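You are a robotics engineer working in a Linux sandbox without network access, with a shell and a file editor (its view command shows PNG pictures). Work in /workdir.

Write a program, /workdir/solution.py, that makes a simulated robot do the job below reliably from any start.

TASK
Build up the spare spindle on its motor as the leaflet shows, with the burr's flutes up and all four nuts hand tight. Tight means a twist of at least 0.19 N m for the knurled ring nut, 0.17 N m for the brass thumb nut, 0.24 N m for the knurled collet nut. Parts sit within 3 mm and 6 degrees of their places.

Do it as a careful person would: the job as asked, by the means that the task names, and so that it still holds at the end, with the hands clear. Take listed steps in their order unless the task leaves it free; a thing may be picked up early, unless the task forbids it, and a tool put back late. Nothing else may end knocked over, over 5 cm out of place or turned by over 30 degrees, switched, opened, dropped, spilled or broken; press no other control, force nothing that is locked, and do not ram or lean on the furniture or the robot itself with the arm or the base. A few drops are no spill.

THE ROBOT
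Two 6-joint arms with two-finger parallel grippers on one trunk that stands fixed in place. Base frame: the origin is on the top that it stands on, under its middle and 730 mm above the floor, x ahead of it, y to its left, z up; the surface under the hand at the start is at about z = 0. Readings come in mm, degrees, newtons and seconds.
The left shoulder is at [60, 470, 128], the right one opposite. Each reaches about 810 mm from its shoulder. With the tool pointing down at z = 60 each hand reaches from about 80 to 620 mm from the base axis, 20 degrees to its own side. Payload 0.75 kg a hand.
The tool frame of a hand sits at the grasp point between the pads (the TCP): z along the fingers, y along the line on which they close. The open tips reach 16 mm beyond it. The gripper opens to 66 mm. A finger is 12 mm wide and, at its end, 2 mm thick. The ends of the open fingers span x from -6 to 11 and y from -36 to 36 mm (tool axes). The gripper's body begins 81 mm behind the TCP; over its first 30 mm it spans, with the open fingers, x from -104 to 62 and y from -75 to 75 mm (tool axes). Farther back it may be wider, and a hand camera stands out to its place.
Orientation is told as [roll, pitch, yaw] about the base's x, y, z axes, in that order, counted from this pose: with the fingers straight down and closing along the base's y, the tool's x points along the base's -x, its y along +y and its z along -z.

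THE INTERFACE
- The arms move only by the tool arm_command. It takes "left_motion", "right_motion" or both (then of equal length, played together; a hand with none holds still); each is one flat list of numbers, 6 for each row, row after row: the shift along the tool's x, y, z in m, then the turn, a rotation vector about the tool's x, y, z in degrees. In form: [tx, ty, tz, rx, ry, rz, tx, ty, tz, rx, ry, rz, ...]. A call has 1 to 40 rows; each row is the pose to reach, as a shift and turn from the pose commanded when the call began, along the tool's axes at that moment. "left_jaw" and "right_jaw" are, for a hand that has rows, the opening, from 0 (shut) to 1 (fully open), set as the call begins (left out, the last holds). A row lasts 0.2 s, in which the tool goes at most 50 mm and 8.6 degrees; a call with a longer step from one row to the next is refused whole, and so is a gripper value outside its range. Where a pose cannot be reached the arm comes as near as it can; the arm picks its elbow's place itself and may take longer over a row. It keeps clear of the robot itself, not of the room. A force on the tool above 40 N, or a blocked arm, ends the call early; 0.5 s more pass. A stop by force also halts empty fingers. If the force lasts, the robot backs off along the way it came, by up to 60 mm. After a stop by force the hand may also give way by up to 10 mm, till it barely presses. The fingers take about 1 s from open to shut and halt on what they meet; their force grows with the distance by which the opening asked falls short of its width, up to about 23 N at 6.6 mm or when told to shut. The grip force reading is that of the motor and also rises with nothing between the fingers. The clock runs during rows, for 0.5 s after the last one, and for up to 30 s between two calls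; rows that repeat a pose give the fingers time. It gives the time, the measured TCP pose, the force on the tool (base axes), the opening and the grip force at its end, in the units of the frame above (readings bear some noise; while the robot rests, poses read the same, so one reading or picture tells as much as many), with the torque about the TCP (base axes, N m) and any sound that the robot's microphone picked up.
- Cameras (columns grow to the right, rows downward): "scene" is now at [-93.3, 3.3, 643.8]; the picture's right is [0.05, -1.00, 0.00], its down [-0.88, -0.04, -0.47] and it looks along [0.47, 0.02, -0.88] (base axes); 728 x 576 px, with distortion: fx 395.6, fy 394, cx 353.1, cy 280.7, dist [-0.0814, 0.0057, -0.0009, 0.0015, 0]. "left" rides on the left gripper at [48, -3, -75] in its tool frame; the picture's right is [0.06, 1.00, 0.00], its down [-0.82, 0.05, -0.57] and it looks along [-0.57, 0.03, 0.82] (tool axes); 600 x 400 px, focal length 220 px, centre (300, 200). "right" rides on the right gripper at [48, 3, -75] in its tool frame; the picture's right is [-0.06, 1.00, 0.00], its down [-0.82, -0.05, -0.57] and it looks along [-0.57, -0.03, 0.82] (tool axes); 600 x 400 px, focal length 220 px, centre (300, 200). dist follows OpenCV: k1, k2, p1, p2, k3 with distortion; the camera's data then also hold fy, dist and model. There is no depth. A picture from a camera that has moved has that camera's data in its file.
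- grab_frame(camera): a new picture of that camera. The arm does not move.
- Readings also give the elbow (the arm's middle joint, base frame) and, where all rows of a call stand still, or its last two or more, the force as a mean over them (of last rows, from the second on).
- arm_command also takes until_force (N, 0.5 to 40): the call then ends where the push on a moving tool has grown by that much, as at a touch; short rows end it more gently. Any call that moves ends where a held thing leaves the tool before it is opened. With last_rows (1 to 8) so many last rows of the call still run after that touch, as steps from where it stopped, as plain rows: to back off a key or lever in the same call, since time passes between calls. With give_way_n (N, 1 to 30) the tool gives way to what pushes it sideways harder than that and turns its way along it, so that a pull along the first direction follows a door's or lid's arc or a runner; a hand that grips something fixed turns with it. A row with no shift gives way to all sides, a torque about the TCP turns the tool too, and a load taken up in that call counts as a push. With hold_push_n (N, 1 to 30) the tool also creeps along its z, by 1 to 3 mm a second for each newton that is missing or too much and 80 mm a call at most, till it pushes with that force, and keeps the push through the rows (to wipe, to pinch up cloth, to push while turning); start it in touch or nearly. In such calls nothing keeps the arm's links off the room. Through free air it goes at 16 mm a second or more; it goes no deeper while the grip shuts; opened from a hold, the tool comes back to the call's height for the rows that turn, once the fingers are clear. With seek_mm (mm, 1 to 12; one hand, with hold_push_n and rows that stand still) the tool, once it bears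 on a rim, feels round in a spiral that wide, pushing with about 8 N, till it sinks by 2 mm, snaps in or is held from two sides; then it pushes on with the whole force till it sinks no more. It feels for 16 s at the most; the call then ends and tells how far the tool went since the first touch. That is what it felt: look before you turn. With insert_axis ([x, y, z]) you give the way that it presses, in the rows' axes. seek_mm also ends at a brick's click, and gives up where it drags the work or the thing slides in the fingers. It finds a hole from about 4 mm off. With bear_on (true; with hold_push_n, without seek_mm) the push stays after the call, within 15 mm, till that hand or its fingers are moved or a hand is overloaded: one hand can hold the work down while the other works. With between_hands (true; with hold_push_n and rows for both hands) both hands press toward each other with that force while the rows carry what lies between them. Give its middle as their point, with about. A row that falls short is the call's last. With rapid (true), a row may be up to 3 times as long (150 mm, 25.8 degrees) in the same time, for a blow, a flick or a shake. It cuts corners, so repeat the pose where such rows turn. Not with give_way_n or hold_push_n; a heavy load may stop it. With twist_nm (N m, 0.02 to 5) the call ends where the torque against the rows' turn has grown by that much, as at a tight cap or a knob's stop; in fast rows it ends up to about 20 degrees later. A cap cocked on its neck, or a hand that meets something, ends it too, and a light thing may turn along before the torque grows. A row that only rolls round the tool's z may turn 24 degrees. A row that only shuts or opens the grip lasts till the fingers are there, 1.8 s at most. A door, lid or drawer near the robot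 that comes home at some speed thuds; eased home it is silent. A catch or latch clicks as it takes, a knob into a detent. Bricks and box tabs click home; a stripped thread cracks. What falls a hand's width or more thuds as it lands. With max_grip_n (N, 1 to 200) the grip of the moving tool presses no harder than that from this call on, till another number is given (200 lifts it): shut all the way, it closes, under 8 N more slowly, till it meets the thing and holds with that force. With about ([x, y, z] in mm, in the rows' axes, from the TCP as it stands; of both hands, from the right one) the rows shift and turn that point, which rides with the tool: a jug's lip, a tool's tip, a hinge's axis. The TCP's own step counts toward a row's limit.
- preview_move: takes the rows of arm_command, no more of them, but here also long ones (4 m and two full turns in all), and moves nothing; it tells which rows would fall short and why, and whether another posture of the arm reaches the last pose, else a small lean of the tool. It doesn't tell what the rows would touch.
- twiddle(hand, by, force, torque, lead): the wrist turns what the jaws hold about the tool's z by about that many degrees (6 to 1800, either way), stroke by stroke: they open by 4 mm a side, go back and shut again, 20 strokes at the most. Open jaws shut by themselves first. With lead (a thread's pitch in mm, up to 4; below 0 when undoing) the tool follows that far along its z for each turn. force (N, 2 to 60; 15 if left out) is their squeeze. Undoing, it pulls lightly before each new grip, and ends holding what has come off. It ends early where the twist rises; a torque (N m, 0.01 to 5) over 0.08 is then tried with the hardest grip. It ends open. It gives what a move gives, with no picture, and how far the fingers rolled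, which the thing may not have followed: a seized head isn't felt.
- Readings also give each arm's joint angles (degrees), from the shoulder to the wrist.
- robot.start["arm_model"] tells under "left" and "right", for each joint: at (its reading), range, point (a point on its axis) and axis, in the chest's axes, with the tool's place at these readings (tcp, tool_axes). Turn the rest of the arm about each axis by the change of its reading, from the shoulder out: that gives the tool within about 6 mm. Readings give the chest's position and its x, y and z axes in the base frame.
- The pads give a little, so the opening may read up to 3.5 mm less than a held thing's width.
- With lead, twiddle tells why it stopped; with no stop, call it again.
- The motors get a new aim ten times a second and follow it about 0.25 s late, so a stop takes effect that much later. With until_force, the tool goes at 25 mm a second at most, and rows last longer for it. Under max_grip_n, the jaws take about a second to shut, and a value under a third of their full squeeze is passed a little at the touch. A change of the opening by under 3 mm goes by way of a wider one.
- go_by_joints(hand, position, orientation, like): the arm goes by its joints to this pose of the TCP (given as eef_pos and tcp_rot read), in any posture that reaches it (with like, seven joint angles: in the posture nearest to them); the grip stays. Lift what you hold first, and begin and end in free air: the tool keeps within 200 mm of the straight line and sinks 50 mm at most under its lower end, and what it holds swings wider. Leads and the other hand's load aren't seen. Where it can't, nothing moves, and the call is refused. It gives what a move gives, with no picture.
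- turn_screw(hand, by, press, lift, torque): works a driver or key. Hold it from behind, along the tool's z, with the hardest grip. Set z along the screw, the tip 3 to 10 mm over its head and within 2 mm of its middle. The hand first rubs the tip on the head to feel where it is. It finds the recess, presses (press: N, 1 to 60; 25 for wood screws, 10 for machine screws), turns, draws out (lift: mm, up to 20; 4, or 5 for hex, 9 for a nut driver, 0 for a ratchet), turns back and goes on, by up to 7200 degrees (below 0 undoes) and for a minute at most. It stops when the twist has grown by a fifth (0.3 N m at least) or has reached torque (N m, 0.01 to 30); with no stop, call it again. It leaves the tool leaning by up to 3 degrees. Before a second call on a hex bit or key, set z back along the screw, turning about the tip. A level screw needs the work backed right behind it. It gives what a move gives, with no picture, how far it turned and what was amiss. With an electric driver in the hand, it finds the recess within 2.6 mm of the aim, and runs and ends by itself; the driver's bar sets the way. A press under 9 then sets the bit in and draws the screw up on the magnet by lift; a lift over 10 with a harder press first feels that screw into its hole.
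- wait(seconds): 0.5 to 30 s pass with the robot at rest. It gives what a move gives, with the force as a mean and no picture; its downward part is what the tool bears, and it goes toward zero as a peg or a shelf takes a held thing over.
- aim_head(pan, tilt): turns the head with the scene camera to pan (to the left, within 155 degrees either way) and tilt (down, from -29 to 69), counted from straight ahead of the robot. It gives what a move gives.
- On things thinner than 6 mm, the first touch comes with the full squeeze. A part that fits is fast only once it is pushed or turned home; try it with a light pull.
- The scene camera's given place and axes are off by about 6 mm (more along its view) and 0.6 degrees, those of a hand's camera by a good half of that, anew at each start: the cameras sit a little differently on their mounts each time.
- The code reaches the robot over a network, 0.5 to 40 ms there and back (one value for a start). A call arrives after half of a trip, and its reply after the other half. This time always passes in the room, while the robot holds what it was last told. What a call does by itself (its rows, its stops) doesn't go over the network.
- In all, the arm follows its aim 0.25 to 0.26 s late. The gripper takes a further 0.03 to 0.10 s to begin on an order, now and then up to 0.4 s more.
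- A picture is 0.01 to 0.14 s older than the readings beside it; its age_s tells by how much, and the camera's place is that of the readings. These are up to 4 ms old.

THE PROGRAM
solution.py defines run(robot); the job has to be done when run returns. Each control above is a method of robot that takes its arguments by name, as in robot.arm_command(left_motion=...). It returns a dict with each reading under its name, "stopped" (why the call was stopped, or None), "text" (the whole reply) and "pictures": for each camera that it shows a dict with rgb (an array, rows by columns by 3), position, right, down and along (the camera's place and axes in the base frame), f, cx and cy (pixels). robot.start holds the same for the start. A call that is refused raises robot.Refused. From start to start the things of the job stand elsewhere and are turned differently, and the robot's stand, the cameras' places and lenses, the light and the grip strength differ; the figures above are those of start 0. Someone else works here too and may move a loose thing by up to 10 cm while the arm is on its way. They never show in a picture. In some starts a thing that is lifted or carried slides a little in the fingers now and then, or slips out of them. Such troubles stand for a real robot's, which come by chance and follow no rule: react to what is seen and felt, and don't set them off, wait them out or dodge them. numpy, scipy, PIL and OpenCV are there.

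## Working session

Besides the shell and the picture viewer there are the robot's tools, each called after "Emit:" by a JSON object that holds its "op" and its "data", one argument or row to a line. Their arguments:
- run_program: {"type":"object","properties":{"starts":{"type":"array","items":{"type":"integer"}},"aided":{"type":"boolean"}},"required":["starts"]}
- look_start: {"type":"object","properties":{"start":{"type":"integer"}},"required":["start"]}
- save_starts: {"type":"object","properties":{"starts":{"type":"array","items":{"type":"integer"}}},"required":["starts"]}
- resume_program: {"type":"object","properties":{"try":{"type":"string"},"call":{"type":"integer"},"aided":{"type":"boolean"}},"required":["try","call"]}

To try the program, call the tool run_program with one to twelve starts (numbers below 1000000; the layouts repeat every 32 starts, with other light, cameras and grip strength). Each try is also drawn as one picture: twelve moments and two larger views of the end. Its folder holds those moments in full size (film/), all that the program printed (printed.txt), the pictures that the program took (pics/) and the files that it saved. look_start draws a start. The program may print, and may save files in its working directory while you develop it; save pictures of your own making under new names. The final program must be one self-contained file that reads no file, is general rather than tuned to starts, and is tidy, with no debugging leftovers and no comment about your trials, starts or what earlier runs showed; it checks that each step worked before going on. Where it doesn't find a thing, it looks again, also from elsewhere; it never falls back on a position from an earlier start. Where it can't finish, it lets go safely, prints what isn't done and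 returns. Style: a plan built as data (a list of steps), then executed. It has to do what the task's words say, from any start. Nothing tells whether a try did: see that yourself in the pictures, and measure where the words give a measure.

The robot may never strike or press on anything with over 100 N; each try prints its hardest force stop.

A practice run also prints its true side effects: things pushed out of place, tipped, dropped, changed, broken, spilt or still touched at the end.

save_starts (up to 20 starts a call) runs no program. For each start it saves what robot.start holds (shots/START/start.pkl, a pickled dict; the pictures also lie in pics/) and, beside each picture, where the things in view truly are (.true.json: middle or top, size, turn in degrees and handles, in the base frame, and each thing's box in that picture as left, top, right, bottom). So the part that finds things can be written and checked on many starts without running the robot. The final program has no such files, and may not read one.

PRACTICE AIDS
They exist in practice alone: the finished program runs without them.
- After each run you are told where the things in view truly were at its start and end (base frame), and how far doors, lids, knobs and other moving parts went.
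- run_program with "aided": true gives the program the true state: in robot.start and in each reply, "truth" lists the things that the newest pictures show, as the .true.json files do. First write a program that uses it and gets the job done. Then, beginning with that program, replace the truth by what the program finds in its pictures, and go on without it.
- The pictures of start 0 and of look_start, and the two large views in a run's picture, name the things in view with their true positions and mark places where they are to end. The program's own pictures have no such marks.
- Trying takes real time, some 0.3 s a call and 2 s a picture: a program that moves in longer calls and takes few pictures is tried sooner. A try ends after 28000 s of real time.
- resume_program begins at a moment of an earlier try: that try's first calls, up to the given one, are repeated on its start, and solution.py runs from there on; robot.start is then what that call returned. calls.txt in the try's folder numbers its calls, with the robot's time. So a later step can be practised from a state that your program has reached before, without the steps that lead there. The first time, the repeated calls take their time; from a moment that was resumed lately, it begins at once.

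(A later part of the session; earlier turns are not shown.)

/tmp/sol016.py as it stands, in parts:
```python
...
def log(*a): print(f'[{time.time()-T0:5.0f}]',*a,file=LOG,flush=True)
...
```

```bash
cd /workdir; cp -r dev dev_018; cd runs; ls 018_start8 018_start16 2>&1 | head; for s in 27 0 2 4 9 14 29 20 23 28; do echo "--- $s"; grep -h "TROUBLE\|MOTOR\|END\|  #" 018_start$s/log.txt | cut -c1-200 | awk '/MOTOR/{m++; if(m>2)next} {print}'; done
```

```text
018_start16:
calls.jsonl
log.txt
pics
printed.txt
solution.py
views.pkl

018_start8:
calls.jsonl
--- 27
[  410]   TROUBLE the right arm cannot reach there (126.3, 55)
[  589]   TROUBLE the steel dowel does not sit right (191.5, 89)
[  649]   # 95 preview_move every row is in reach
[  734]   # 96 preview_move every row is in reach
[ 1050]   # 187 preview_move left hand would fall short: row 1 (row 1: the arm would meet the robot's body; short by 66.0 mm and 24.0 degrees; no clear posture reaches the last pose from here; it does
[ 1051]   # 188 preview_move left hand would fall short: row 1 (row 1: joint 6 at its end (1 is at the shoulder); short by 78.0 mm and 82.0 degrees; no clear posture reaches the last pose from here; i
[ 1073]   # 189 preview_move left hand would fall short: row 1 (row 1: the arm would meet the robot's body; short by 66.0 mm and 24.0 degrees; no clear posture reaches the last pose from here; it does
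[ 1073]   # 190 preview_move left hand would fall short: row 1 (row 1: joint 6 at its end (1 is at the shoulder); short by 78.0 mm and 82.0 degrees; no clear posture reaches the last pose from here; i
[ 1075]   # 191 preview_move left hand would fall short: row 1 (row 1: the arm would meet the robot's body; short by 61.0 mm and 26.0 degrees; another posture of the arm reaches the last pose)
[ 1075]   # 192 preview_move left hand would fall short: row 1 (row 1: the arm would meet the robot's body; short by 66.0 mm and 24.0 degrees; no clear posture reaches the last pose from here; it does
[ 1076]   # 193 preview_move left hand would fall short: row 1 (row 1: joint 6 at its end (1 is at the shoulder); short by 78.0 mm and 82.0 degrees; no clear posture reaches the last pose from here; i
[ 1077]   # 194 preview_move left hand would fall short: row 1 (row 1: joint 6 at its end (1 is at the shoulder); short by 67.0 mm and 65.0 degrees; another posture of the arm reaches the last pose)
[ 1078]   # 195 preview_move left hand would fall short: row 1 (row 1: the arm would meet the robot's body; short by 61.0 mm and 26.0 degrees; another posture of the arm reaches the last pose)
[ 1078]   # 196 preview_move left hand would fall short: row 1 (row 1: the arm would meet the robot's body; short by 59.0 mm and 28.0 degrees; another posture of the arm reaches the last pose)
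[ 1079]   # 197 preview_move left hand would fall short: row 1 (row 1: the arm would meet the robot's body; short by 66.0 mm and 24.0 degrees; no clear posture reaches the last pose from here; it does
[ 1594]   # 337 arm_command stopped in row 4 (right hand): the torque grew by the amount asked; the commanded pose is now the measured one
[ 3076]   # 492 arm_command stopped in row 3 (left hand): the torque grew by the amount asked; the commanded pose is now the measured one
[ 3525]   # 588 arm_command stopped in row 10 (right hand): the torque grew by the amount asked; the commanded pose is now the measured one
[ 3646]   # 607 arm_command stopped in row 3 (right hand): the torque grew by the amount asked; the commanded pose is now the measured one
[ 4414]   MOTOR [-0.91  1.04 -0.47] 0.38 0.73 100
[ 4557]   # 795 arm_command stopped in row 3 (left hand): the torque grew by the amount asked; the commanded pose is now the measured one
[ 4608]   MOTOR [-0.98  1.29 -0.45] 0.71 0.71 75
[ 4617] END cpu 205 (1576.6, 806)
--- 0
[  748]   # 137 preview_move every row is in reach
[  748]   # 138 preview_move every row is in reach
[  749]   # 139 preview_move every row is in reach
[ 1159]   # 255 preview_move every row is in reach
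[ 1159]   # 256 preview_move every row is in reach
[ 1447]   # 322 arm_command stopped in row 3 (left hand): the torque grew by the amount asked; the commanded pose is now the measured one
[ 1476]   # 328 arm_command left hand out of reach, approached as far as the arm can: row 1 (row 1: the arm can't take that pose from this posture; short by 0.0 mm and 3.0 degrees)
[ 1477]   TROUBLE the left arm fell short of its way (472.7, 329)
[ 1512]   # 344 arm_command stopped in row 2 (left hand): the torque grew by the amount asked; the commanded pose is now the measured one
[ 1549]   TROUBLE the nose housing is not where it was (507.2, 354)
[ 1568]   # 359 preview_move every row is in reach
[ 1570]   # 360 preview_move every row is in reach
[ 2830]   # 484 arm_command stopped in row 5 (left hand): the torque grew by the amount asked; the commanded pose is now the measured one
[ 3354]   TROUBLE the brass thumb nut does not get tight (901.9, 570)
[ 3386]   # 582 arm_command stopped in row 2 (left hand): the torque grew by the amount asked; the commanded pose is now the measured one
[ 3536]   TROUBLE the brass thumb nut does not get tight (993.5, 615)
[ 3574]   # 627 arm_command stopped in row 2 (left hand): the torque grew by the amount asked; the commanded pose is now the measured one
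[ 3650]   # 635 arm_command stopped in row 4 (left hand): the held thing left the tool; the commanded pose is now the measured one
[ 3702]   # 645 arm_command stopped in row 2 (left hand): the torque grew by the amount asked; the commanded pose is now the measured one
[ 3765]   # 652 arm_command stopped in row 4 (left hand): the held thing left the tool; the commanded pose is now the measured one
[ 3822]   # 661 arm_command stopped in row 2 (left hand): the torque grew by the amount asked; the commanded pose is now the measured one
[ 4238]   # 733 arm_command stopped in row 2 (left hand): the torque grew by the amount asked; the commanded pose is now the measured one
[ 4331]   # 755 arm_command stopped in row 2 (left hand): the torque grew by the amount asked; the commanded pose is now the measured one
[ 4396]   # 770 arm_command stopped in row 2 (left hand): the torque grew by the amount asked; the commanded pose is now the measured one
[ 4824]   # 866 arm_command stopped in row 4 (right hand): the torque grew by the amount asked; the commanded pose is now the measured one
[ 4962]   # 882 arm_command stopped in row 3 (right hand): the torque grew by the amount asked; the commanded pose is now the measured one
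[ 5066]   # 895 arm_command stopped in row 6 (right hand): the torque grew by the amount asked; the commanded pose is now the measured one
[ 5159]   # 909 arm_command stopped in row 2 (right hand): the torque grew by the amount asked; the commanded pose is now the measured one
[ 5591]   MOTOR [ 0.48 -1.75 -2.02] 0.24 0.8 167
[ 5608]   MOTOR [ 1.   -0.29 -2.22] 0.51 0.75 198
[ 6245]   # 1138 arm_command stopped in row 7 (left hand): the torque grew by the amount asked; the commanded pose is now the measured one
[ 6412] END cpu 156 (2149.6, 1164)
--- 2
[  807]   # 154 preview_move left hand would fall short: row 1 (row 1: the arm would meet the robot's body; short by 27.0 mm and 28.0 degrees; no clear posture reaches the last pose from here; it does
[  809]   # 155 preview_move left hand would fall short: row 1 (row 1: the arm would meet the robot's body; short by 29.0 mm and 36.0 degrees; another posture of the arm reaches the last pose)
[  809]   # 156 preview_move left hand would fall short: row 1 (row 1: the arm would meet the robot's body; short by 28.0 mm and 36.0 degrees; another posture of the arm reaches the last pose)
[  810]   # 157 preview_move every row is in reach
[ 1558]   # 346 arm_command stopped in row 5 (left hand): the torque grew by the amount asked; the commanded pose is now the measured one
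[ 2886]   # 490 arm_command stopped in row 3 (left hand): the torque grew by the amount asked; the commanded pose is now the measured one
[ 3330]   MOTOR [-1.24 -0.68 -0.  ] 0.45 0.68 206
[ 3567]   # 619 arm_command stopped in row 10 (right hand): the torque grew by the amount asked; the commanded pose is now the measured one
[ 3688]   # 631 arm_command stopped in row 3 (right hand): the torque grew by the amount asked; the commanded pose is now the measured one
[ 3834]   # 642 arm_command stopped in row 3 (right hand): the torque grew by the amount asked; the commanded pose is now the measured one
[ 3960]   # 652 arm_command stopped in row 3 (right hand): the torque grew by the amount asked; the commanded pose is now the measured one
[ 4157]   # 671 arm_command stopped in row 2 (right hand): the torque grew by the amount asked; the commanded pose is now the measured one
[ 4331]   # 689 arm_command stopped in row 2 (right hand): the torque grew by the amount asked; the commanded pose is now the measured one
[ 4558]   MOTOR [-1.42 -1.11 -0.17] 0.57 0.61 181
[ 4559]   TROUBLE the brass thumb nut does not get tight (1292.6, 726)
[ 4678]   # 742 arm_command stopped in row 2 (right hand): the torque grew by the amount asked; the commanded pose is now the measured one
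[ 5464]   # 903 arm_command stopped in row 3 (left hand): the torque grew by the amount asked; the commanded pose is now the measured one
[ 5550] END cpu 178 (1731.2, 915)
--- 4
[  811]   # 148 preview_move left hand would fall short: row 1 (row 1: the arm would meet the robot's body; short by 21.0 mm and 52.0 degrees; no clear posture reaches the last pose from here; it does
[  812]   # 149 preview_move left hand would fall short: row 1 (row 1: the arm would meet the robot's body; short by 23.0 mm and 60.0 degrees; no clear posture reaches the last pose from here; it does
[  812]   # 150 preview_move left hand would fall short: row 1 (row 1: joint 6 at its end (1 is at the shoulder); short by 22.0 mm and 58.0 degrees; no clear posture reaches the last pose from here; i
[  812]   # 151 preview_move left hand would fall short: row 1 (row 1: the arm would meet the robot's body; short by 38.0 mm and 11.0 degrees; no clear posture reaches the last pose from here; it does
[  813]   # 152 preview_move left hand would fall short: row 1 (row 1: the arm would meet the robot's body; short by 19.0 mm and 42.0 degrees; no clear posture reaches the last pose from here; it does
[  813]   # 153 preview_move left hand would fall short: row 1 (row 1: the arm would meet the robot's body; short by 30.0 mm and 11.0 degrees; no clear posture reaches the last pose from here; it does
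[  813]   # 154 preview_move left hand would fall short: row 1 (row 1: joint 6 at its end (1 is at the shoulder); short by 19.0 mm and 45.0 degrees; another posture of the arm reaches the last pose)
[  814]   # 155 preview_move left hand would fall short: row 1 (row 1: joint 6 at its end (1 is at the shoulder); short by 18.0 mm and 45.0 degrees; another posture of the arm reaches the last pose)
[  814]   # 156 preview_move left hand would fall short: row 1 (row 1: joint 6 at its end (1 is at the shoulder); short by 18.0 mm and 45.0 degrees; another posture of the arm reaches the last pose)
[  815]   # 157 preview_move left hand would fall short: row 1 (row 1: the arm would meet the robot's body; short by 37.0 mm and 15.0 degrees; no clear posture reaches the last pose from here; it does
[  816]   # 158 preview_move left hand would fall short: row 1 (row 1: joint 6 at its end (1 is at the shoulder); short by 20.0 mm and 49.0 degrees; another posture of the arm reaches the last pose)
[ 1499]   # 329 arm_command stopped in row 3 (left hand): the torque grew by the amount asked; the commanded pose is now the measured one
[ 1519]   # 333 arm_command left hand out of reach, approached as far as the arm can: row 1 (row 1: the arm can't take that pose from this posture; short by 0.0 mm and 3.0 degrees)
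[ 1520]   TROUBLE the left arm fell short of its way (489.2, 334)
[ 1563]   # 349 arm_command stopped in row 2 (left hand): the torque grew by the amount asked; the commanded pose is now the measured one
[ 3020]   # 506 arm_command stopped in row 6 (left hand): the torque grew by the amount asked; the commanded pose is now the measured one
[ 3368]   # 584 arm_command stopped in row 5 (right hand): the torque grew by the amount asked; the commanded pose is now the measured one
[ 3438]   # 595 arm_command stopped in row 6 (right hand): the torque grew by the amount asked; the commanded pose is now the measured one
[ 3536]   TROUBLE the brass thumb nut is not between the fingers (1052.1, 608)
[ 3565]   MOTOR [ 4.18 -6.2  -4.65] 0.23 0.65 191
[ 3573]   MOTOR [ 4.25 -6.19 -4.92] 0.53 0.57 190
[ 3612]   # 625 arm_command stopped in row 2 (right hand): the torque grew by the amount asked; the commanded pose is now the measured one
[ 4729]   # 853 arm_command stopped in row 4 (left hand): the torque grew by the amount asked; the commanded pose is now the measured one
[ 4777] END cpu 164 (1654.3, 862)
--- 9
[ 1496]   # 331 arm_command stopped in row 3 (left hand): the torque grew by the amount asked; the commanded pose is now the measured one
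[ 1515]   # 335 arm_command left hand out of reach, approached as far as the arm can: row 1 (row 1: the arm can't take that pose from this posture; short by 0.0 mm and 3.0 degrees)
[ 1516]   TROUBLE the left arm fell short of its way (521.0, 336)
[ 1560]   # 350 arm_command stopped in row 2 (left hand): the torque grew by the amount asked; the commanded pose is now the measured one
[ 2791]   # 475 arm_command stopped in row 5 (left hand): the torque grew by the amount asked; the commanded pose is now the measured one
[ 3029]   MOTOR [-1.73  0.85 -0.14] 0.45 0.7 125
[ 3242]   MOTOR [-1.03 -1.18 -0.1 ] 0.41 0.58 194
[ 3432]   # 595 arm_command stopped in row 3 (right hand): the torque grew by the amount asked; the commanded pose is now the measured one
[ 3639]   # 637 arm_command stopped in row 12 (right hand): the torque grew by the amount asked; the commanded pose is now the measured one
[ 3775]   # 655 arm_command stopped in row 3 (right hand): the torque grew by the amount asked; the commanded pose is now the measured one
[ 3942]   # 679 arm_command stopped in row 2 (right hand): the torque grew by the amount asked; the commanded pose is now the measured one
[ 4204]   TROUBLE the brass thumb nut does not get tight (1293.8, 711)
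[ 4239]   # 724 arm_command stopped in row 2 (right hand): the torque grew by the amount asked; the commanded pose is now the measured one
[ 5006]   # 912 arm_command stopped in row 4 (left hand): the torque grew by the amount asked; the commanded pose is now the measured one
[ 5148] END cpu 159 (1839.5, 939)
--- 14
[  543]   TROUBLE the steel dowel is not between the fingers (159.7, 63)
[ 1782]   # 366 arm_command stopped in row 3 (left hand): the torque grew by the amount asked; the commanded pose is now the measured one
[ 1906]   # 381 preview_move left hand would fall short: row 1 (row 1: joint 6 at its end (1 is at the shoulder); short by 79.0 mm and 103.0 degrees; another posture of the arm reaches the last pose)
[ 2542]   # 382 preview_move left hand would fall short: row 1 (row 1: joint 6 at its end (1 is at the shoulder); short by 72.0 mm and 96.0 degrees; another posture of the arm reaches the last pose)
[ 3296]   # 523 arm_command stopped in row 5 (left hand): the torque grew by the amount asked; the commanded pose is now the measured one
[ 3574]   # 593 arm_command stopped in row 11 (right hand): the torque grew by the amount asked; the commanded pose is now the measured one
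< truncated lines 136-252 >
...   # 1033 arm_command stops so far: 1, the hardest at 40 N
[ 5617]   # 1035 arm_command stops so far: 1, the hardest at 40 N
[ 5623]   # 1037 arm_command stops so far: 1, the hardest at 40 N
[ 5625]   # 1038 arm_command stops so far: 1, the hardest at 40 N
[ 5628]   # 1039 arm_command stops so far: 1, the hardest at 40 N
[ 5633]   # 1040 arm_command stops so far: 1, the hardest at 40 N
[ 5637]   # 1041 arm_command stops so far: 1, the hardest at 40 N | stopped in row 7 (left hand): the held thing left the tool; the commanded pose is now the measured one
[ 5639]   # 1042 go_by_joints stops so far: 1, the hardest at 40 N
[ 5639]   TROUBLE the brass thumb nut slipped from the fingers (2694.1, 1042)
[ 5642]   # 1043 arm_command stops so far: 1, the hardest at 40 N
[ 5644]   # 1044 arm_command stops so far: 1, the hardest at 40 N
[ 5647]   # 1045 arm_command stops so far: 1, the hardest at 40 N
[ 5650]   # 1046 arm_command stops so far: 1, the hardest at 40 N
[ 5658]   # 1048 arm_command stops so far: 1, the hardest at 40 N
[ 5668]   # 1051 arm_command stops so far: 1, the hardest at 40 N
[ 5674]   # 1053 arm_command stops so far: 1, the hardest at 40 N
[ 5682]   # 1055 arm_command stops so far: 1, the hardest at 40 N
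[ 5688]   # 1057 arm_command stops so far: 1, the hardest at 40 N
[ 5694]   # 1059 arm_command stops so far: 1, the hardest at 40 N
[ 5703]   # 1061 arm_command stops so far: 1, the hardest at 40 N
[ 5707]   # 1062 arm_command stops so far: 1, the hardest at 40 N
[ 5714]   # 1064 arm_command stops so far: 1, the hardest at 40 N
[ 5722]   # 1066 arm_command stops so far: 1, the hardest at 40 N
[ 5728]   # 1068 arm_command stops so far: 1, the hardest at 40 N
[ 5735]   # 1070 arm_command stops so far: 1, the hardest at 40 N
[ 5758]   # 1072 arm_command stops so far: 1, the hardest at 40 N
[ 5762]   # 1073 arm_command stops so far: 1, the hardest at 40 N
[ 5772]   # 1075 arm_command stops so far: 1, the hardest at 40 N
[ 5785]   # 1077 arm_command stops so far: 1, the hardest at 40 N
[ 5821]   # 1079 arm_command stops so far: 1, the hardest at 40 N
[ 5825]   TROUBLE the brass thumb nut is not where it was (2827.0, 1080)
[ 5832]   # 1081 arm_command stops so far: 1, the hardest at 40 N
[ 5840]   # 1083 arm_command stops so far: 1, the hardest at 40 N
[ 5850]   # 1086 arm_command stops so far: 1, the hardest at 40 N
[ 5857]   # 1088 arm_command stops so far: 1, the hardest at 40 N
[ 5864]   # 1090 arm_command stops so far: 1, the hardest at 40 N
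[ 5870]   # 1092 arm_command stops so far: 1, the hardest at 40 N
[ 5877]   # 1094 arm_command stops so far: 1, the hardest at 40 N
[ 5885]   # 1096 arm_command stops so far: 1, the hardest at 40 N
[ 5889]   # 1097 arm_command stops so far: 1, the hardest at 40 N
[ 5895]   # 1099 arm_command stops so far: 1, the hardest at 40 N
[ 5903]   # 1101 arm_command stops so far: 1, the hardest at 40 N
[ 5910]   # 1103 arm_command stops so far: 1, the hardest at 40 N
[ 5917]   # 1105 arm_command stops so far: 1, the hardest at 40 N
[ 5936]   # 1107 arm_command stops so far: 1, the hardest at 40 N
[ 5940]   # 1108 arm_command stops so far: 1, the hardest at 40 N
[ 5949]   # 1110 arm_command stops so far: 1, the hardest at 40 N
[ 5961]   # 1112 arm_command stops so far: 1, the hardest at 40 N
[ 5968]   # 1114 arm_command stops so far: 1, the hardest at 40 N
[ 5974]   # 1116 arm_command stops so far: 1, the hardest at 40 N
[ 5976]   # 1117 arm_command stops so far: 1, the hardest at 40 N
[ 5978]   # 1118 arm_command stops so far: 1, the hardest at 40 N
[ 5980]   # 1119 arm_command stops so far: 1, the hardest at 40 N
[ 5983]   # 1120 arm_command stops so far: 1, the hardest at 40 N
[ 5986]   # 1121 arm_command stops so far: 1, the hardest at 40 N
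[ 6000]   # 1122 arm_command stops so far: 1, the hardest at 40 N
[ 6004]   # 1123 arm_command stops so far: 1, the hardest at 40 N
[ 6014]   # 1125 arm_command stops so far: 1, the hardest at 40 N
[ 6022]   # 1127 arm_command stops so far: 1, the hardest at 40 N
[ 6024]   # 1128 arm_command stops so far: 1, the hardest at 40 N
[ 6026]   # 1129 arm_command stops so far: 1, the hardest at 40 N
[ 6029]   # 1130 arm_command stops so far: 1, the hardest at 40 N
[ 6032]   # 1131 arm_command stops so far: 1, the hardest at 40 N
[ 6034]   # 1132 arm_command stops so far: 1, the hardest at 40 N
[ 6036]   # 1133 arm_command stops so far: 1, the hardest at 40 N
[ 6039]   # 1134 arm_command stops so far: 1, the hardest at 40 N
[ 6042]   # 1135 arm_command stops so far: 1, the hardest at 40 N
[ 6045]   # 1136 arm_command stops so far: 1, the hardest at 40 N
[ 6048]   # 1137 arm_command stops so far: 1, the hardest at 40 N
[ 6052]   # 1138 arm_command heard: thud | stops so far: 1, the hardest at 40 N
[ 6060]   # 1139 arm_command stops so far: 1, the hardest at 40 N
[ 6062]   # 1140 arm_command stops so far: 1, the hardest at 40 N
[ 6063]   # 1141 arm_command stops so far: 1, the hardest at 40 N
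[ 6065]   # 1142 arm_command stops so far: 1, the hardest at 40 N
[ 6067]   # 1143 arm_command stops so far: 1, the hardest at 40 N
[ 6069]   # 1144 arm_command stops so far: 1, the hardest at 40 N
[ 6069]   TROUBLE the brass thumb nut is not between the fingers (3000.7, 1144)
[ 6071]   # 1145 arm_command stops so far: 1, the hardest at 40 N
[ 6073]   # 1146 arm_command stops so far: 1, the hardest at 40 N
[ 6075]   # 1147 arm_command stops so far: 1, the hardest at 40 N
[ 6079]   # 1148 arm_command stops so far: 1, the hardest at 40 N
[ 6086]   # 1150 arm_command stops so far: 1, the hardest at 40 N
[ 6097]   # 1153 arm_command stops so far: 1, the hardest at 40 N
[ 6103]   # 1155 arm_command stops so far: 1, the hardest at 40 N
[ 6111]   # 1157 arm_command stops so far: 1, the hardest at 40 N
[ 6117]   # 1159 arm_command stops so far: 1, the hardest at 40 N
[ 6124]   # 1161 arm_command stops so far: 1, the hardest at 40 N
[ 6132]   # 1163 arm_command stops so far: 1, the hardest at 40 N
[ 6135]   # 1164 arm_command stops so far: 1, the hardest at 40 N
[ 6141]   # 1166 arm_command stops so far: 1, the hardest at 40 N
[ 6149]   # 1168 arm_command stops so far: 1, the hardest at 40 N
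[ 6156]   # 1170 arm_command stops so far: 1, the hardest at 40 N
[ 6162]   # 1172 arm_command stops so far: 1, the hardest at 40 N
[ 6185]   # 1174 arm_command stops so far: 1, the hardest at 40 N
[ 6190]   # 1175 arm_command stops so far: 1, the hardest at 40 N
[ 6199]   # 1177 arm_command stops so far: 1, the hardest at 40 N
[ 6211]   # 1179 arm_command stops so far: 1, the hardest at 40 N
[ 6214]   # 1180 arm_command stops so far: 1, the hardest at 40 N
[ 6239]   # 1182 arm_command stops so far: 1, the hardest at 40 N
[ 6243]   # 1183 arm_command stops so far: 1, the hardest at 40 N
[ 6251]   # 1185 arm_command stops so far: 1, the hardest at 40 N
[ 6253]   # 1186 arm_command stops so far: 1, the hardest at 40 N
[ 6255]   # 1187 arm_command stops so far: 1, the hardest at 40 N
[ 6258]   # 1188 arm_command stops so far: 1, the hardest at 40 N
[ 6261]   # 1189 arm_command stops so far: 1, the hardest at 40 N
[ 6266]   # 1190 arm_command stops so far: 1, the hardest at 40 N
[ 6275]   # 1191 arm_command stops so far: 1, the hardest at 40 N
[ 6283]   # 1193 arm_command stops so far: 1, the hardest at 40 N
[ 6285]   # 1194 arm_command stops so far: 1, the hardest at 40 N
[ 6288]   # 1195 arm_command stops so far: 1, the hardest at 40 N
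[ 6290]   # 1196 arm_command stops so far: 1, the hardest at 40 N
[ 6293]   # 1197 arm_command stops so far: 1, the hardest at 40 N
[ 6299]   # 1198 arm_command stops so far: 1, the hardest at 40 N
[ 6305]   # 1199 arm_command stops so far: 1, the hardest at 40 N
[ 6307]   # 1200 arm_command stops so far: 1, the hardest at 40 N
[ 6313]   # 1201 arm_command stops so far: 1, the hardest at 40 N
[ 6324]   # 1203 arm_command stops so far: 1, the hardest at 40 N
[ 6336]   # 1205 arm_command stops so far: 1, the hardest at 40 N
[ 6343]   # 1207 arm_command stops so far: 1, the hardest at 40 N
[ 6345]   # 1208 arm_command stops so far: 1, the hardest at 40 N
[ 6350]   # 1209 arm_command stops so far: 1, the hardest at 40 N
[ 6357]   # 1210 arm_command stops so far: 1, the hardest at 40 N
[ 6365]   # 1211 arm_command stops so far: 1, the hardest at 40 N
[ 6376]   # 1213 arm_command stops so far: 1, the hardest at 40 N
[ 6378]   # 1214 arm_command stops so far: 1, the hardest at 40 N
[ 6381]   # 1215 arm_command stops so far: 1, the hardest at 40 N
[ 6384]   # 1216 arm_command stops so far: 1, the hardest at 40 N
[ 6386]   # 1217 arm_command stops so far: 1, the hardest at 40 N
[ 6389]   # 1218 arm_command stops so far: 1, the hardest at 40 N
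[ 6392]   # 1219 arm_command stops so far: 1, the hardest at 40 N
[ 6395]   # 1220 arm_command stops so far: 1, the hardest at 40 N
[ 6397]   # 1221 arm_command stops so far: 1, the hardest at 40 N
[ 6400]   # 1222 arm_command stops so far: 1, the hardest at 40 N
[ 6403]   # 1223 arm_command stops so far: 1, the hardest at 40 N
[ 6406]   # 1224 arm_command stops so far: 1, the hardest at 40 N
[ 6410]   # 1225 arm_command heard: thud | stops so far: 1, the hardest at 40 N
[ 6414]   # 1226 arm_command stops so far: 1, the hardest at 40 N
[ 6416]   # 1227 arm_command stops so far: 1, the hardest at 40 N
[ 6418]   # 1228 arm_command stops so far: 1, the hardest at 40 N
[ 6420]   # 1229 arm_command stops so far: 1, the hardest at 40 N
[ 6420]   TROUBLE the brass thumb nut is not between the fingers (3253.2, 1229)
[ 6423]   # 1230 arm_command stops so far: 1, the hardest at 40 N
[ 6426]   # 1231 arm_command stops so far: 1, the hardest at 40 N
[ 6428]   # 1232 arm_command stops so far: 1, the hardest at 40 N
[ 6433]   # 1233 arm_command stops so far: 1, the hardest at 40 N
[ 6433] END cpu 722 (3266.8, 1233)
--- 28
[  855]   # 142 preview_move left hand would fall short: row 1 (row 1: the arm would meet the robot's body; short by 65.0 mm and 129.0 degrees; no clear posture reaches the last pose from here)
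[  855]   # 143 preview_move left hand would fall short: row 1 (row 1: the arm would meet the robot's body; short by 64.0 mm and 14.0 degrees; no clear posture reaches the last pose from here)
[  856]   # 144 preview_move left hand would fall short: row 1 (row 1: the arm would meet the robot's body; short by 64.0 mm and 28.0 degrees; no clear posture reaches the last pose from here)
[  857]   # 145 preview_move left hand would fall short: row 1 (row 1: the arm would meet the robot's body; short by 65.0 mm and 141.0 degrees; no clear posture reaches the last pose from here)
[  857]   # 146 preview_move left hand would fall short: row 1 (row 1: the arm would meet the robot's body; short by 65.0 mm and 128.0 degrees; no clear posture reaches the last pose from here)
[  858]   # 147 preview_move left hand would fall short: row 1 (row 1: the arm would meet the robot's body; short by 65.0 mm and 115.0 degrees; no clear posture reaches the last pose from here)
[  859]   # 148 preview_move left hand would fall short: row 1 (row 1: the arm would meet the robot's body; short by 61.0 mm and 12.0 degrees; no clear posture reaches the last pose from here)
[  859]   # 149 preview_move left hand would fall short: row 1 (row 1: joint 6 at its end (1 is at the shoulder); short by 40.0 mm and 97.0 degrees; no clear posture reaches the last pose from here)
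[  859]   # 150 preview_move left hand would fall short: row 1 (row 1: the arm would meet the robot's body; short by 61.0 mm and 6.0 degrees; no clear posture reaches the last pose from here)
[  860]   # 151 preview_move left hand would fall short: row 1 (row 1: the arm would meet the robot's body; short by 60.0 mm and 26.0 degrees; no clear posture reaches the last pose from here; it does
[  860]   # 152 preview_move left hand would fall short: row 1 (row 1: the arm would meet the robot's body; short by 64.0 mm and 42.0 degrees; no clear posture reaches the last pose from here; it does
[  861]   # 153 preview_move left hand would fall short: row 1 (row 1: the arm would meet the robot's body; short by 64.0 mm and 114.0 degrees; no clear posture reaches the last pose from here; it doe
[  862]   # 154 preview_move left hand would fall short: row 1 (row 1: joint 6 at its end (1 is at the shoulder); short by 32.0 mm and 70.0 degrees; no clear posture reaches the last pose from here)
[  862]   # 155 preview_move left hand would fall short: row 1 (row 1: joint 6 at its end (1 is at the shoulder); short by 27.0 mm and 56.0 degrees; no clear posture reaches the last pose from here)
[  862]   # 156 preview_move left hand would fall short: row 1 (row 1: the arm would meet the robot's body; short by 60.0 mm and 18.0 degrees; no clear posture reaches the last pose from here)
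[  863]   # 157 preview_move left hand would fall short: row 1 (row 1: the arm would meet the robot's body; short by 60.0 mm and 14.0 degrees; no clear posture reaches the last pose from here)
[  863]   # 158 preview_move left hand would fall short: row 1 (row 1: the arm would meet the robot's body; short by 60.0 mm and 30.0 degrees; no clear posture reaches the last pose from here; it does
[  864]   # 159 preview_move left hand would fall short: row 1 (row 1: the arm would meet the robot's body; short by 61.0 mm and 23.0 degrees; no clear posture reaches the last pose from here)
[  864]   # 160 preview_move left hand would fall short: row 1 (row 1: joint 6 at its end (1 is at the shoulder); short by 26.0 mm and 57.0 degrees; no clear posture reaches the last pose from here)
[  864]   # 161 preview_move left hand would fall short: row 1 (row 1: the arm would meet the robot's body; short by 58.0 mm and 24.0 degrees; no clear posture reaches the last pose from here)
[  865]   # 162 preview_move left hand would fall short: row 1 (row 1: the arm would meet the robot's body; short by 59.0 mm and 31.0 degrees; no clear posture reaches the last pose from here)
[  892]   # 163 preview_move left hand would fall short: row 1 (row 1: the arm would meet the robot's body; short by 65.0 mm and 100.0 degrees; another posture of the arm reaches the last pose)
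[ 1728]   # 377 arm_command stopped in row 5 (left hand): the torque grew by the amount asked; the commanded pose is now the measured one
[ 2820]   TROUBLE no free way for the left arm (685.8, 433)
[ 2850]   TROUBLE no free way for the left arm (685.8, 433)
[ 2880]   TROUBLE no free way for the left arm (685.8, 433)
[ 2909]   TROUBLE no free way for the left arm (685.8, 433)
[ 2945]   TROUBLE no free way for the left arm (685.8, 433)
[ 2987]   TROUBLE no free way for the left arm (685.8, 433)
[ 3027]   TROUBLE no free way for the left arm (685.8, 433)
[ 3050]   TROUBLE no free way for the left arm (685.8, 433)
[ 3077]   TROUBLE no free way for the left arm (685.8, 433)
[ 3100]   TROUBLE no free way for the left arm (685.8, 433)
[ 3126] END cpu 361 (685.8, 433)
```

```bash
cd /workdir; cat > /tmp/L <<'E'
#!/bin/bash
# L run start [from-pattern] [to-pattern] : filtered log
f=/workdir/runs/$1_start$2/log.txt
grep -v "preview_move\|arm_command stops so far: ., the hardest at .. N$\|go_by_joints stops" $f | cut -c9- | sed 's/; the commanded pose is now the measured one//; s/  */ /g; s/np.float64//g' | awk -v a="$3" -v b="$4" 'a==""||$0~a{on=1} on&&b!=""&&$0~b&&seen{exit} on{print;seen=1}'
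E
chmod +x /tmp/L; for s in 14 29 20 23; do echo "--- $s"; /tmp/L 018 $s | grep "TROUBLE\|MOTOR\|END\|heard\|force on\|left the" | cut -c1-130; done
```

```text
--- 14
 TROUBLE the steel dowel is not between the fingers (159.7, 63)
 MOTOR [-1.6 -3.16 -0.57] 0.2 0.59 73
 MOTOR [-1.63 0.09 -0.88] 0.65 0.77 65
END cpu 259 (1777.4, 864)
--- 29
 TROUBLE the brass thumb nut is not where it was (685.1, 436)
 # 557 arm_command stopped in row 1 (right hand): the held thing left the tool
 TROUBLE the brass thumb nut slipped from the fingers (1042.9, 558)
 MOTOR [-0.92 1.28 -0.26] 0.45 0.73 104
 MOTOR [-1.05 1.43 -0.33] 0.82 0.83 72
END cpu 226 (1864.9, 899)
--- 20
 TROUBLE the end shield is not where it was (376.2, 167)
 MOTOR [-0.93 -1.24 -0.02] 0.37 0.77 60
 MOTOR [-0.14 0.11 -0.06] 0.54 0.76 163
 MOTOR [-0.05 0.19 -0.11] 0.83 0.89 294
 MOTOR [-0.06 0.29 -0.11] 0.79 0.81 252
 MOTOR [-0.04 0.26 -0.11] 0.88 0.89 131
 MOTOR [-0.06 0.23 -0.04] 0.66 0.76 164
 MOTOR [ 0.54 0.3 -1.03] 0.25 0.5 70
 MOTOR [-0.48 0.77 -0.05] 0.38 0.77 233
 MOTOR [-0.25 -0.28 -0.17] 0.6 0.54 247
 MOTOR [-0.25 -0.28 -0.16] 0.62 0.64 94
 MOTOR [-0.24 -0.26 -0.12] 0.84 0.83 254
 MOTOR [-0.15 -0.24 -0. ] 0.8 0.86 83
 MOTOR [-0.18 -0.01 0.04] 0.7 0.77 259
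 MOTOR [-0.18 0.02 0.04] 0.91 0.94 165
 MOTOR [-0.16 0.02 0.02] 0.86 0.84 214
 MOTOR [-0.14 0.02 0.03] 0.83 0.53 107
 TROUBLE the end shield is nowhere to be seen (627.9, 283)
 MOTOR [-0.15 -0.02 0.01] 0.62 0.69 252
 MOTOR [-0.96 -1.5 0.02] 0.39 0.79 64
 MOTOR [-0.01 0.04 -0.03] 0.19 0.78 163
 MOTOR [-0.06 0.24 -0.01] 0.84 0.89 295
 MOTOR [-0.05 0.28 -0.01] 0.81 0.82 255
 MOTOR [-0.03 0.25 -0. ] 0.91 0.93 134
 MOTOR [-0.06 0.23 0.04] 0.66 0.78 165
 MOTOR [1.24 1.49 0.14] 0.18 0.81 68
 MOTOR [-0.56 0.73 -0.05] 0.37 0.76 232
 MOTOR [-0.35 -0.28 -0.12] 0.57 0.58 240
 MOTOR [-0.35 -0.28 -0.11] 0.62 0.61 96
 MOTOR [-0.33 -0.25 -0.07] 0.84 0.85 252
 MOTOR [-0.24 -0.22 0.04] 0.79 0.88 80
 MOTOR [-0.25 -0.03 0.07] 0.72 0.76 262
 MOTOR [-0.25 -0.01 0.07] 0.91 0.92 167
 MOTOR [-0.22 -0.01 0.02] 0.88 0.86 215
 MOTOR [-0.4 0.01 0.3 ] 0.51 0.53 93
 TROUBLE the end shield is nowhere to be seen (953.6, 374)
END cpu 370 (981.1, 375)
--- 23
 MOTOR [-0.82 -1.98 -0. ] 0.32 0.63 77
 MOTOR [-0.32 -0.2 0.01] 0.45 0.62 163
 MOTOR [-0.41 0.27 0.05] 0.73 0.75 277
 MOTOR [-0.43 0.18 0.05] 0.73 0.7 200
 MOTOR [-0.48 0.27 0.08] 0.73 0.78 428
 MOTOR [-0.38 0.06 0.01] 0.79 0.79 369
 MOTOR [-0.41 0.2 0.01] 0.79 0.8 556
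 MOTOR [ 1.32 -0.99 0.15] 0.19 0.6 99
 MOTOR [ 0.17 -0.04 -0.21] 0.25 0.6 392
 MOTOR [ 0.04 -0.22 -0.14] 0.66 0.64 556
 MOTOR [-0.14 -0.22 0.04] 0.65 0.56 234
 MOTOR [-0.12 -0.21 0.06] 0.81 0.81 102
 MOTOR [ 0.01 0.03 -0.08] 0.63 0.65 401
 MOTOR [ 0. 0.05 -0.07] 0.6 0.59 177
 MOTOR [ 0.04 0.17 -0.02] 0.6 0.59 346
 MOTOR [ 0.02 0.17 -0.04] 0.59 0.59 181
 MOTOR [-0.02 -0. -0.01] 0.66 0.52 315
 MOTOR [-0.02 -0. -0.01] 0.5 0.48 116
 MOTOR [-0.01 -0.02 0.02] 0.55 0.58 195
 MOTOR [-0. -0. 0.03] 0.54 0.52 234
 MOTOR [-0. 0.01 0.03] 0.55 0.55 231
 # 454 arm_command stopped in row 1 (left hand): the held thing left the tool
 TROUBLE the nose housing slipped from the fingers (913.6, 455)
 MOTOR [0. 0.02 0.03] 0.84 0.86 259
 MOTOR [-0. 0.02 0.04] 0.54 0.53 233
 MOTOR [0. 0.04 0.04] 0.63 0.68 144
 MOTOR [-0.01 0.05 0.03] 0.54 0.56 227
 MOTOR [-2.26 -0.4 -0.34] 0.34 0.59 71
 MOTOR [ 0.54 0.3 -1. ] 0.33 0.6 126
 MOTOR [-0.05 0.55 -0.57] 0.49 0.64 76
 MOTOR [-0.42 -0.45 -0.33] 0.22 0.63 130
 MOTOR [-0.57 -0.38 -0.41] 0.63 0.63 112
 MOTOR [-0.59 -0.15 -0.25] 0.59 0.61 132
 MOTOR [-0.04 -0.26 -0.31] 0.43 0.62 142
 MOTOR [ 0. -0.3 -0.28] 0.51 0.52 136
 MOTOR [-0.54 -3.66 -0.3 ] 0.47 0.76 186
 MOTOR [ -0.36 -18.13 -0.33] 0.37 0.66 178
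 # 639 arm_command heard: thud
 TROUBLE the brass thumb nut is not between the fingers (1482.9, 645)
 # 700 arm_command heard: thud
 TROUBLE the brass thumb nut is not between the fingers (1630.1, 704)
 # 833 arm_command heard: thud
 TROUBLE the brass thumb nut is not between the fingers (2090.5, 837)
 # 871 arm_command heard: thud
 TROUBLE the brass thumb nut is not between the fingers (2198.9, 877)
 # 941 arm_command stops so far: 1, the hardest at 40 N | stopped in row 3 (left hand): the force on the tool passed its limit at 
 TROUBLE the hand met something on its way to the brass thumb nut (2409.3, 942)
 # 994 arm_command heard: thud | stops so far: 1, the hardest at 40 N
 TROUBLE the brass thumb nut is not between the fingers (2559.0, 998)
 # 1041 arm_command stops so far: 1, the hardest at 40 N | stopped in row 7 (left hand): the held thing left the tool
 TROUBLE the brass thumb nut slipped from the fingers (2694.1, 1042)
 TROUBLE the brass thumb nut is not where it was (2827.0, 1080)
 # 1138 arm_command heard: thud | stops so far: 1, the hardest at 40 N
 TROUBLE the brass thumb nut is not between the fingers (3000.7, 1144)
 # 1225 arm_command heard: thud | stops so far: 1, the hardest at 40 N
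 TROUBLE the brass thumb nut is not between the fingers (3253.2, 1229)
END cpu 722 (3266.8, 1233)
```

```bash
/tmp/L 018 0 "== brass thumb" "== dust" | grep -v "down\|fits\|close\| at \|shut" | cut -c1-120 | awk '/more/{printf "%s:%s ", $2,$3; m=1; next} m{print ""; m=0} {print}' | head -90
```

```text
== brass thumb nut (563.6, 405)
 inspect brass thumb nut [-60.91 -95.81 19.19] 0 True 0.76 38 TRUE [-61. -96. 20.] tilt 0 yaw -8.0
 inspect brass thumb nut [-60.8 -96.24 19.53] 0 True 0.74 73 TRUE [-61. -96. 20.] tilt 0 yaw -8.0
 grip brass thumb nut left 2.8 lean 0 [ 0. 0. 20.2] to [ 0 49] 1 [-78. 46. 56. 1. 77. 10.] [-66. 14. 76. 1. 89. 2.]
 held foot [ 0.31 48.58 205.45] mid [ 0.38 48.44 212.8 ] 1.2 TRUE [ 0. 49. 213.] tilt 1 yaw 9.0
 roll 128 186.2 [ 2.17 -0.26 0.78] 20.5 [3.7, -7.2, -4.1] 0.07 0.0 False
 roll 259 185.5 [0.17 0.24 5.3 ] 20.8 [1.3, -2.1, 0.5] 0.04 0.0 False
 roll 259 184.8 [0.27 0.24 5.82] 20.5 [0.8, -3.1, 0.0] 0.02 0.0 False
 roll 259 184.0 [-0.07 0.28 6.01] 20.8 [-3.5, 8.0, 0.0] 0.03 0.0 False
 roll 259 183.3 [ 1. -0.23 6.14] 20.4 [-1.2, -0.1, 0.9] 0.07 0.0 False
 roll 259 182.6 [0.05 0.31 5.78] 20.9 [-0.3, -0.2, 0.1] 0.04 0.0 False
 roll 259 181.9 [0.64 0.09 6.27] 21.0 [1.5, -3.4, 0.4] 0.02 0.0 False
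 roll 259 181.2 [-0.46 0.4 5.87] 20.4 [-0.5, 0.9, -0.8] 0.05 0.0 False
 roll 259 180.4 [-0.25 0.43 6.69] 21.0 [1.5, -3.4, 0.1] 0.01 0.0 False
 # 484 arm_command stopped in row 5 (left hand): the torque grew by the amount asked
-65.3:0.14 -58.0:0.23 
 roll 71 180.2 [-4.34 1.13 4.67] 20.3 [-1.5, 1.7, 9.6] 0.23 0.17 True
-119.0:0.16 -111.7:0.13 -102.9:0.03 -94.0:0.21 -90.1:0.22 -86.1:0.19 -81.0:0.18 
 roll 47 180.1 [-1.98 -0.36 5.33] 20.6 [-1.9, -1.4, 0.1] 0.18 0.22 True
-121.0:0.19 -116.5:0.21 -112.7:0.21 -108.6:0.21 
 roll 21 180.1 [-1.4 -1. 6.37] 20.7 [0.2, 0.4, -0.5] 0.21 0.21 True
-120.0:0.13 -112.0:0.2 -106.7:0.03 
 roll 22 180.0 [-2.31 -2.05 4.92] 20.2 [-2.7, 2.6, -1.3] 0.03 0.16 True
-120.5:0.12 -111.8:0.24 -108.1:0.2 -103.3:0.19 
 roll 26 180.0 [-1.22 -1.1 5.73] 20.6 [-0.8, 1.0, 0.1] 0.19 0.2 True
-120.6:0.11 -111.6:0.22 -107.5:0.21 -103.3:0.2 -98.2:0.06 
 roll 32 180.0 [-2.25 -1.1 6.13] 20.6 [-0.1, -1.5, 0.3] 0.06 0.21 True
-120.1:0.03 -111.0:0.2 -106.7:0.22 -102.4:0.18 -96.4:0.06 
 roll 33 180.0 [-1.91 -0.88 7.12] 20.5 [-2.2, 3.3, 0.4] 0.06 0.22 True
-120.0:0.07 -110.0:0.14 -102.8:0.22 -98.4:0.18 -92.2:0.04 
 roll 37 180.0 [-2.36 -0.96 4.87] 20.6 [-1.8, 2.4, 5.6] 0.04 0.18 True
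-121.1:0.11 -111.1:0.07 -101.9:0.19 -96.7:0.19 
 roll 33 180.0 [-0.81 -0.61 3.56] 20.8 [-0.5, -1.3, 2.4] 0.19 0.19 True
 sits 0.9 0.9 [ 0.46 49.17 180.21] 0.9
 TRUE [ 1. 49. 187.] tilt 0 yaw -95.0 (901.9, 570)
 TROUBLE the brass thumb nut does not get tight (901.9, 570)
 sits 1.04 1.04 [ 0.38 48.97 179.83] 1.3
 TRUE [ 1. 49. 187.] tilt 0 yaw -95.0 (907.3, 572)
 # 582 arm_command stopped in row 2 (left hand): the torque grew by the amount asked
-118.3:0.04 -108.6:0.14 -101.5:0.21 -97.2:0.23 
 roll 33 180.0 [-1.09 -0.29 2.69] 20.6 [-0.7, -1.9, 7.3] 0.23 0.23 True
-118.7:0.12 -109.6:0.13 -101.7:0.19 -97.0:0.23 -92.7:0.18 -86.6:0.1 
 roll 41 180.0 [-2.92 -0.66 5.8 ] 20.7 [-1.0, -0.8, -0.1] 0.1 0.22 True
-121.4:0.15 -113.2:0.06 -104.1:0.12 -94.6:0.09 -85.0:0.24 -82.1:0.36 
 roll 48 180.0 [-7.75 -1.88 5.55] 17.2 [-5.1, 6.3, -1.4] 0.36 0.27 True
 sits 0.87 0.92 [ 0.37 49.62 182.41] 1.2
 TRUE [ 1. 49. 187.] tilt 0 yaw -104.0 (993.5, 615)
 TROUBLE the brass thumb nut does not get tight (993.5, 615)
 sits 1.07 1.07 [ 0.68 48.99 179.95] 1.4
 TRUE [ 1. 49. 187.] tilt 0 yaw -104.0 (998.8, 617)
 # 627 arm_command stopped in row 2 (left hand): the torque grew by the amount asked
-117.6:0.1 -107.7:0.14 -100.2:0.13 -90.6:0.01 -81.5:0.18 -75.5:0.03 
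 # 635 arm_command stopped in row 4 (left hand): the held thing left the tool
-65.9:0.01 
 roll 64 180.0 [-15.8 0.24 1.83] 0.2 [-1.4, -0.2, 4.2] 0.01 0.13 False
 # 645 arm_command stopped in row 2 (left hand): the torque grew by the amount asked
-110.1:0.1 -99.9:0.07 -90.4:0.13 -81.8:0.11 -72.0:0.08 
 # 652 arm_command stopped in row 4 (left hand): the held thing left the tool
-62.1:-0.03 
 roll 62 180.0 [-12.56 2.98 7.23] 0.0 [-0.7, 1.8, 6.8] -0.03 0.11 False
 # 661 arm_command stopped in row 2 (left hand): the torque grew by the amount asked
-110.7:0.15 -103.6:0.22 
 roll 22 180.0 [8.13 4.16 5.38] 20.4 [1.7, -3.6, 6.1] 0.22 0.18 True
-121.4:0.2 -116.7:0.15 -109.4:0.13 -100.7:0.06 -91.4:0.23 -87.5:0.21 -83.5:0.18 -77.6:0.1 
 roll 52 180.0 [-0.17 -0.2 5.3 ] 20.5 [1.1, -3.6, 0.3] 0.1 0.21 True
-121.0:0.14 -113.5:0.27 -109.4:0.18 -103.0:0.07 
 roll 27 180.0 [ 0.41 -1.11 5.29] 20.7 [-1.4, 0.1, 0.0] 0.07 0.18 True
-120.4:0.11 -111.4:0.23 -106.9:0.17 -100.8:0.07 
 roll 29 180.0 [ 0.09 -0.95 6.39] 20.9 [-0.9, -0.5, -0.1] 0.07 0.17 True
-120.6:0.09 -111.3:0.15 -104.3:0.16 
 roll 26 180.0 [ 0.64 -1.27 6.78] 20.8 [0.6, -2.5, -0.2] 0.16 0.16 True
-120.9:0.01 -111.7:0.17 -106.4:0.19 -101.0:0.16 
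 roll 30 180.0 [ 0.43 -0.8 4.34] 20.9 [0.6, -2.4, 0.4] 0.16 0.19 True
-120.5:0.05 -110.8:0.12 -102.1:0.2 -97.5:0.09 -87.0:0.09 
 roll 43 180.0 [-2.14 -0.65 4.47] 19.8 [-0.6, 0.8, 0.7] 0.09 0.15 False
 # 733 arm_command stopped in row 2 (left hand): the torque grew by the amount asked
-114.7:0.13 -108.0:0.34 
 roll 22 180.0 [-2.75 -3.77 4.92] 19.5 [-1.7, 4.1, 6.3] 0.34 0.16 True
-117.2:0.05 -107.0:0.08 -97.5:0.15 -89.5:0.05 -79.8:0.08 
 roll 47 180.0 [-2.26 0.03 5.38] 19.9 [-1.9, 1.2, -0.3] 0.08 0.11 False
 # 755 arm_command stopped in row 2 (left hand): the torque grew by the amount asked
-114.8:0.04 -105.2:0.02 -96.0:0.22 -91.1:0.05 -81.2:0.07 
 roll 49 180.0 [-11.54 -1.79 5.93] 4.0 [-6.9, 8.0, 10.5] 0.07 0.07 False
 # 770 arm_command stopped in row 2 (left hand): the torque grew by the amount asked
-112.9:0.17 -108.0:0.36 
 roll 20 180.0 [-3.26 -4.73 5.7 ] 18.1 [-2.4, 0.9, 8.2] 0.36 0.2 True
-118.1:0.16 -110.9:0.05 -100.9:0.13 -92.6:0.09 -82.8:0.12 -73.8:0.19 -69.0:0.16 
 roll 58 180.0 [-7.78 0.83 6.41] 14.4 [-4.7, 4.7, 1.7] 0.16 0.16 True
-121.3:0.24 -117.1:0.25 -113.2:0.21 -108.4:0.06 
 roll 21 180.0 [ 1.18 -1.34 7.84] 20.7 [0.7, -2.5, -0.4] 0.06 0.25 True
```

```bash
cat > /tmp/nuts.sh <<'E'
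for s in $2; do echo "--- $s $(python3 -c "
import json,statistics as S
L=[json.loads(l) for l in open('/workdir/runs/$1_start$s/calls.jsonl')]
for h in('left','right'):print(h,S.median([d[h+'_finger_force'] for d in L if 19<d.get(h+'_finger_gap',0)<22]or[0]),end=' ')")"
/tmp/L $1 $s | awk '/^==/{if(n)print ""; n=($0~/nut/); if(n)printf "%s: ",$3; k=0} n&&/more/{printf "%s ", $3; m=1; next} n&&/ roll /{if(m){printf "| "}else printf "."; m=0} n&&/TROUBLE/{printf "T "}END{print ""}' | sed 's/0\././g' | cut -c1-330; done
E
bash /tmp/nuts.sh 018 "27 0 2 4 9 14 29"
```

```text
--- 27 left 21.0 right 21.0 
ring: .....39 .36 | 
thumb: ..........22 .16 .07 | .16 .24 .21 .15 | .15 .2 .19 .21 | .07 .21 .23 .18 .06 | 
thumb: ........05 .05 .1 .09 .1 .12 .05 .1 .09 .07 | .14 .16 .15 .14 .18 .13 .13 .19 .19 .19 .2 .17 .24 .16 .19 .14 .06 | .15 .15 .12 .14 .1 .29 .28 | 
collet: .....08 .17 .39 .42 | 
--- 0 left 23.0 right 23.0 
ring: .....21 .28 .29 .36 | T .35 .38 | 
thumb: ..........14 .23 | .16 .13 .03 .21 .22 .19 .18 | .19 .21 .21 .21 | .13 .2 .03 | .12 .24 .2 .19 | .11 .22 .21 .2 .06 | .03 .2 .22 .18 .06 | .07 .14 .22 .18 .04 | .11 .07 .19 .19 | T .04 .14 .21 .23 | .12 .13 .19 .23 .18 .1 | .15 .06 .12 .09 .24 .36 | T .1 .14 .13 .01 .18 .03 .01 | .1 .07 .13 .11 .08 -.03 | .15 .22 | .2 .15
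thumb: .......09 .11 .11 .08 .07 | .05 .1 .08 .06 | .04 .07 .07 | .1 .12 .15 .16 .14 .12 .16 .11 .15 .14 .15 .15 .21 .16 .14 .19 .16 .2 .19 .18 .17 .16 .19 .17 .2 .18 .16 .22 .17 .2 .15 .21 | .14 .13 .04 .26 .27 | .14 .2 .17 .23 .2 .24 .19 .17 | 
collet: .....24 .34 .35 .3 .26 | .22 .33 | .05 .33 .3 | 
--- 2 left 33.0 right 32.95 
ring: .....33 .35 | 
thumb: ..........21 .22 .17 .27 .29 | 
thumb: ........06 .05 .08 | .09 .07 .07 | .08 .05 .03 | .12 .03 .1 .08 .11 .1 .1 .14 .07 .08 | .07 .08 .13 .12 .12 .13 .07 .08 | .2 .28 | .2 .21 .24 .24 .29 .27 .26 .27 .23 .16 | .26 .22 | T .29 .3 | 
collet: ......32 .21 .23 .47 .52 | 
--- 4 left 33.0 right 33.0 
ring: ......38 .37 | T .38 .36 | 
thumb: ..........21 .2 .25 .3 | 
thumb: .......07 .09 .05 | .05 .03 .06 | T .07 .06 .11 .08 .13 .11 .13 .13 .14 .13 .13 .14 .11 .18 .14 .17 | .1 .12 .09 .21 .15 .22 | .18 .06 .21 .16 .18 .2 .2 .19 .21 .22 .22 .24 .23 .21 .19 .2 .23 .21 .17 .12 | 
collet: .....45 .48 | 
--- 9 left 25.9 right 26.0 
ring: .....41 .37 | T .32 .39 | 
thumb: ..........06 .15 .18 .16 .24 .23 .22 .08 | .12 .2 .21 | .06 .24 .2 .18 | 
thumb: .....04 .09 .14 .21 | .07 .11 .08 .07 | ...08 .11 .09 .1 .09 .09 | .17 .15 .1 .02 .13 .15 .18 | .13 .09 .07 | .09 .14 .16 .12 .19 .15 .11 .19 .18 .17 .2 .21 .17 .21 .19 .19 .18 .2 .17 .22 .18 .16 .23 .28 .26 .25 | T .17 .21 .18 .14 | .1 .25 .27 .18 | .07 .12 .23 .16 | 
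collet: .....42 .35 .32 | .45 .36 | .41 .33 .26 | 
--- 14 left 33.1 right 33.0 
ring: .....39 .55 | 
thumb: ..........21 .19 .3 .29 | 
thumb: .......05 .1 .08 .06 | .09 .1 .12 .11 .09 .12 .14 .11 .11 .12 .14 .12 .14 .13 .13 .15 .13 .17 .1 .17 .12 .19 .17 .16 .15 .18 .2 .17 .2 .15 .14 .15 .05 | .16 .14 .21 .16 .24 .2 .2 .2 .23 .19 .21 .2 .24 .23 .24 .2 .22 .22 .23 .26 .24 .2 .26 .24 .21 .19 .15 | .1 .22 .26 | 
collet: .....23 .34 .41 | 
--- 29 left 30.1 right 29.9 
ring: .....31 .31 | 
thumb: T ..........18 .22 .26 .28 | 
thumb: T .........11 .09 .12 .17 .14 .14 .18 .2 .18 .17 .22 .21 .26 .27 .26 .21 | .17 .06 .24 .24 | .14 .12 .18 .26 | 
collet: .....17 .35 .49 | 
```

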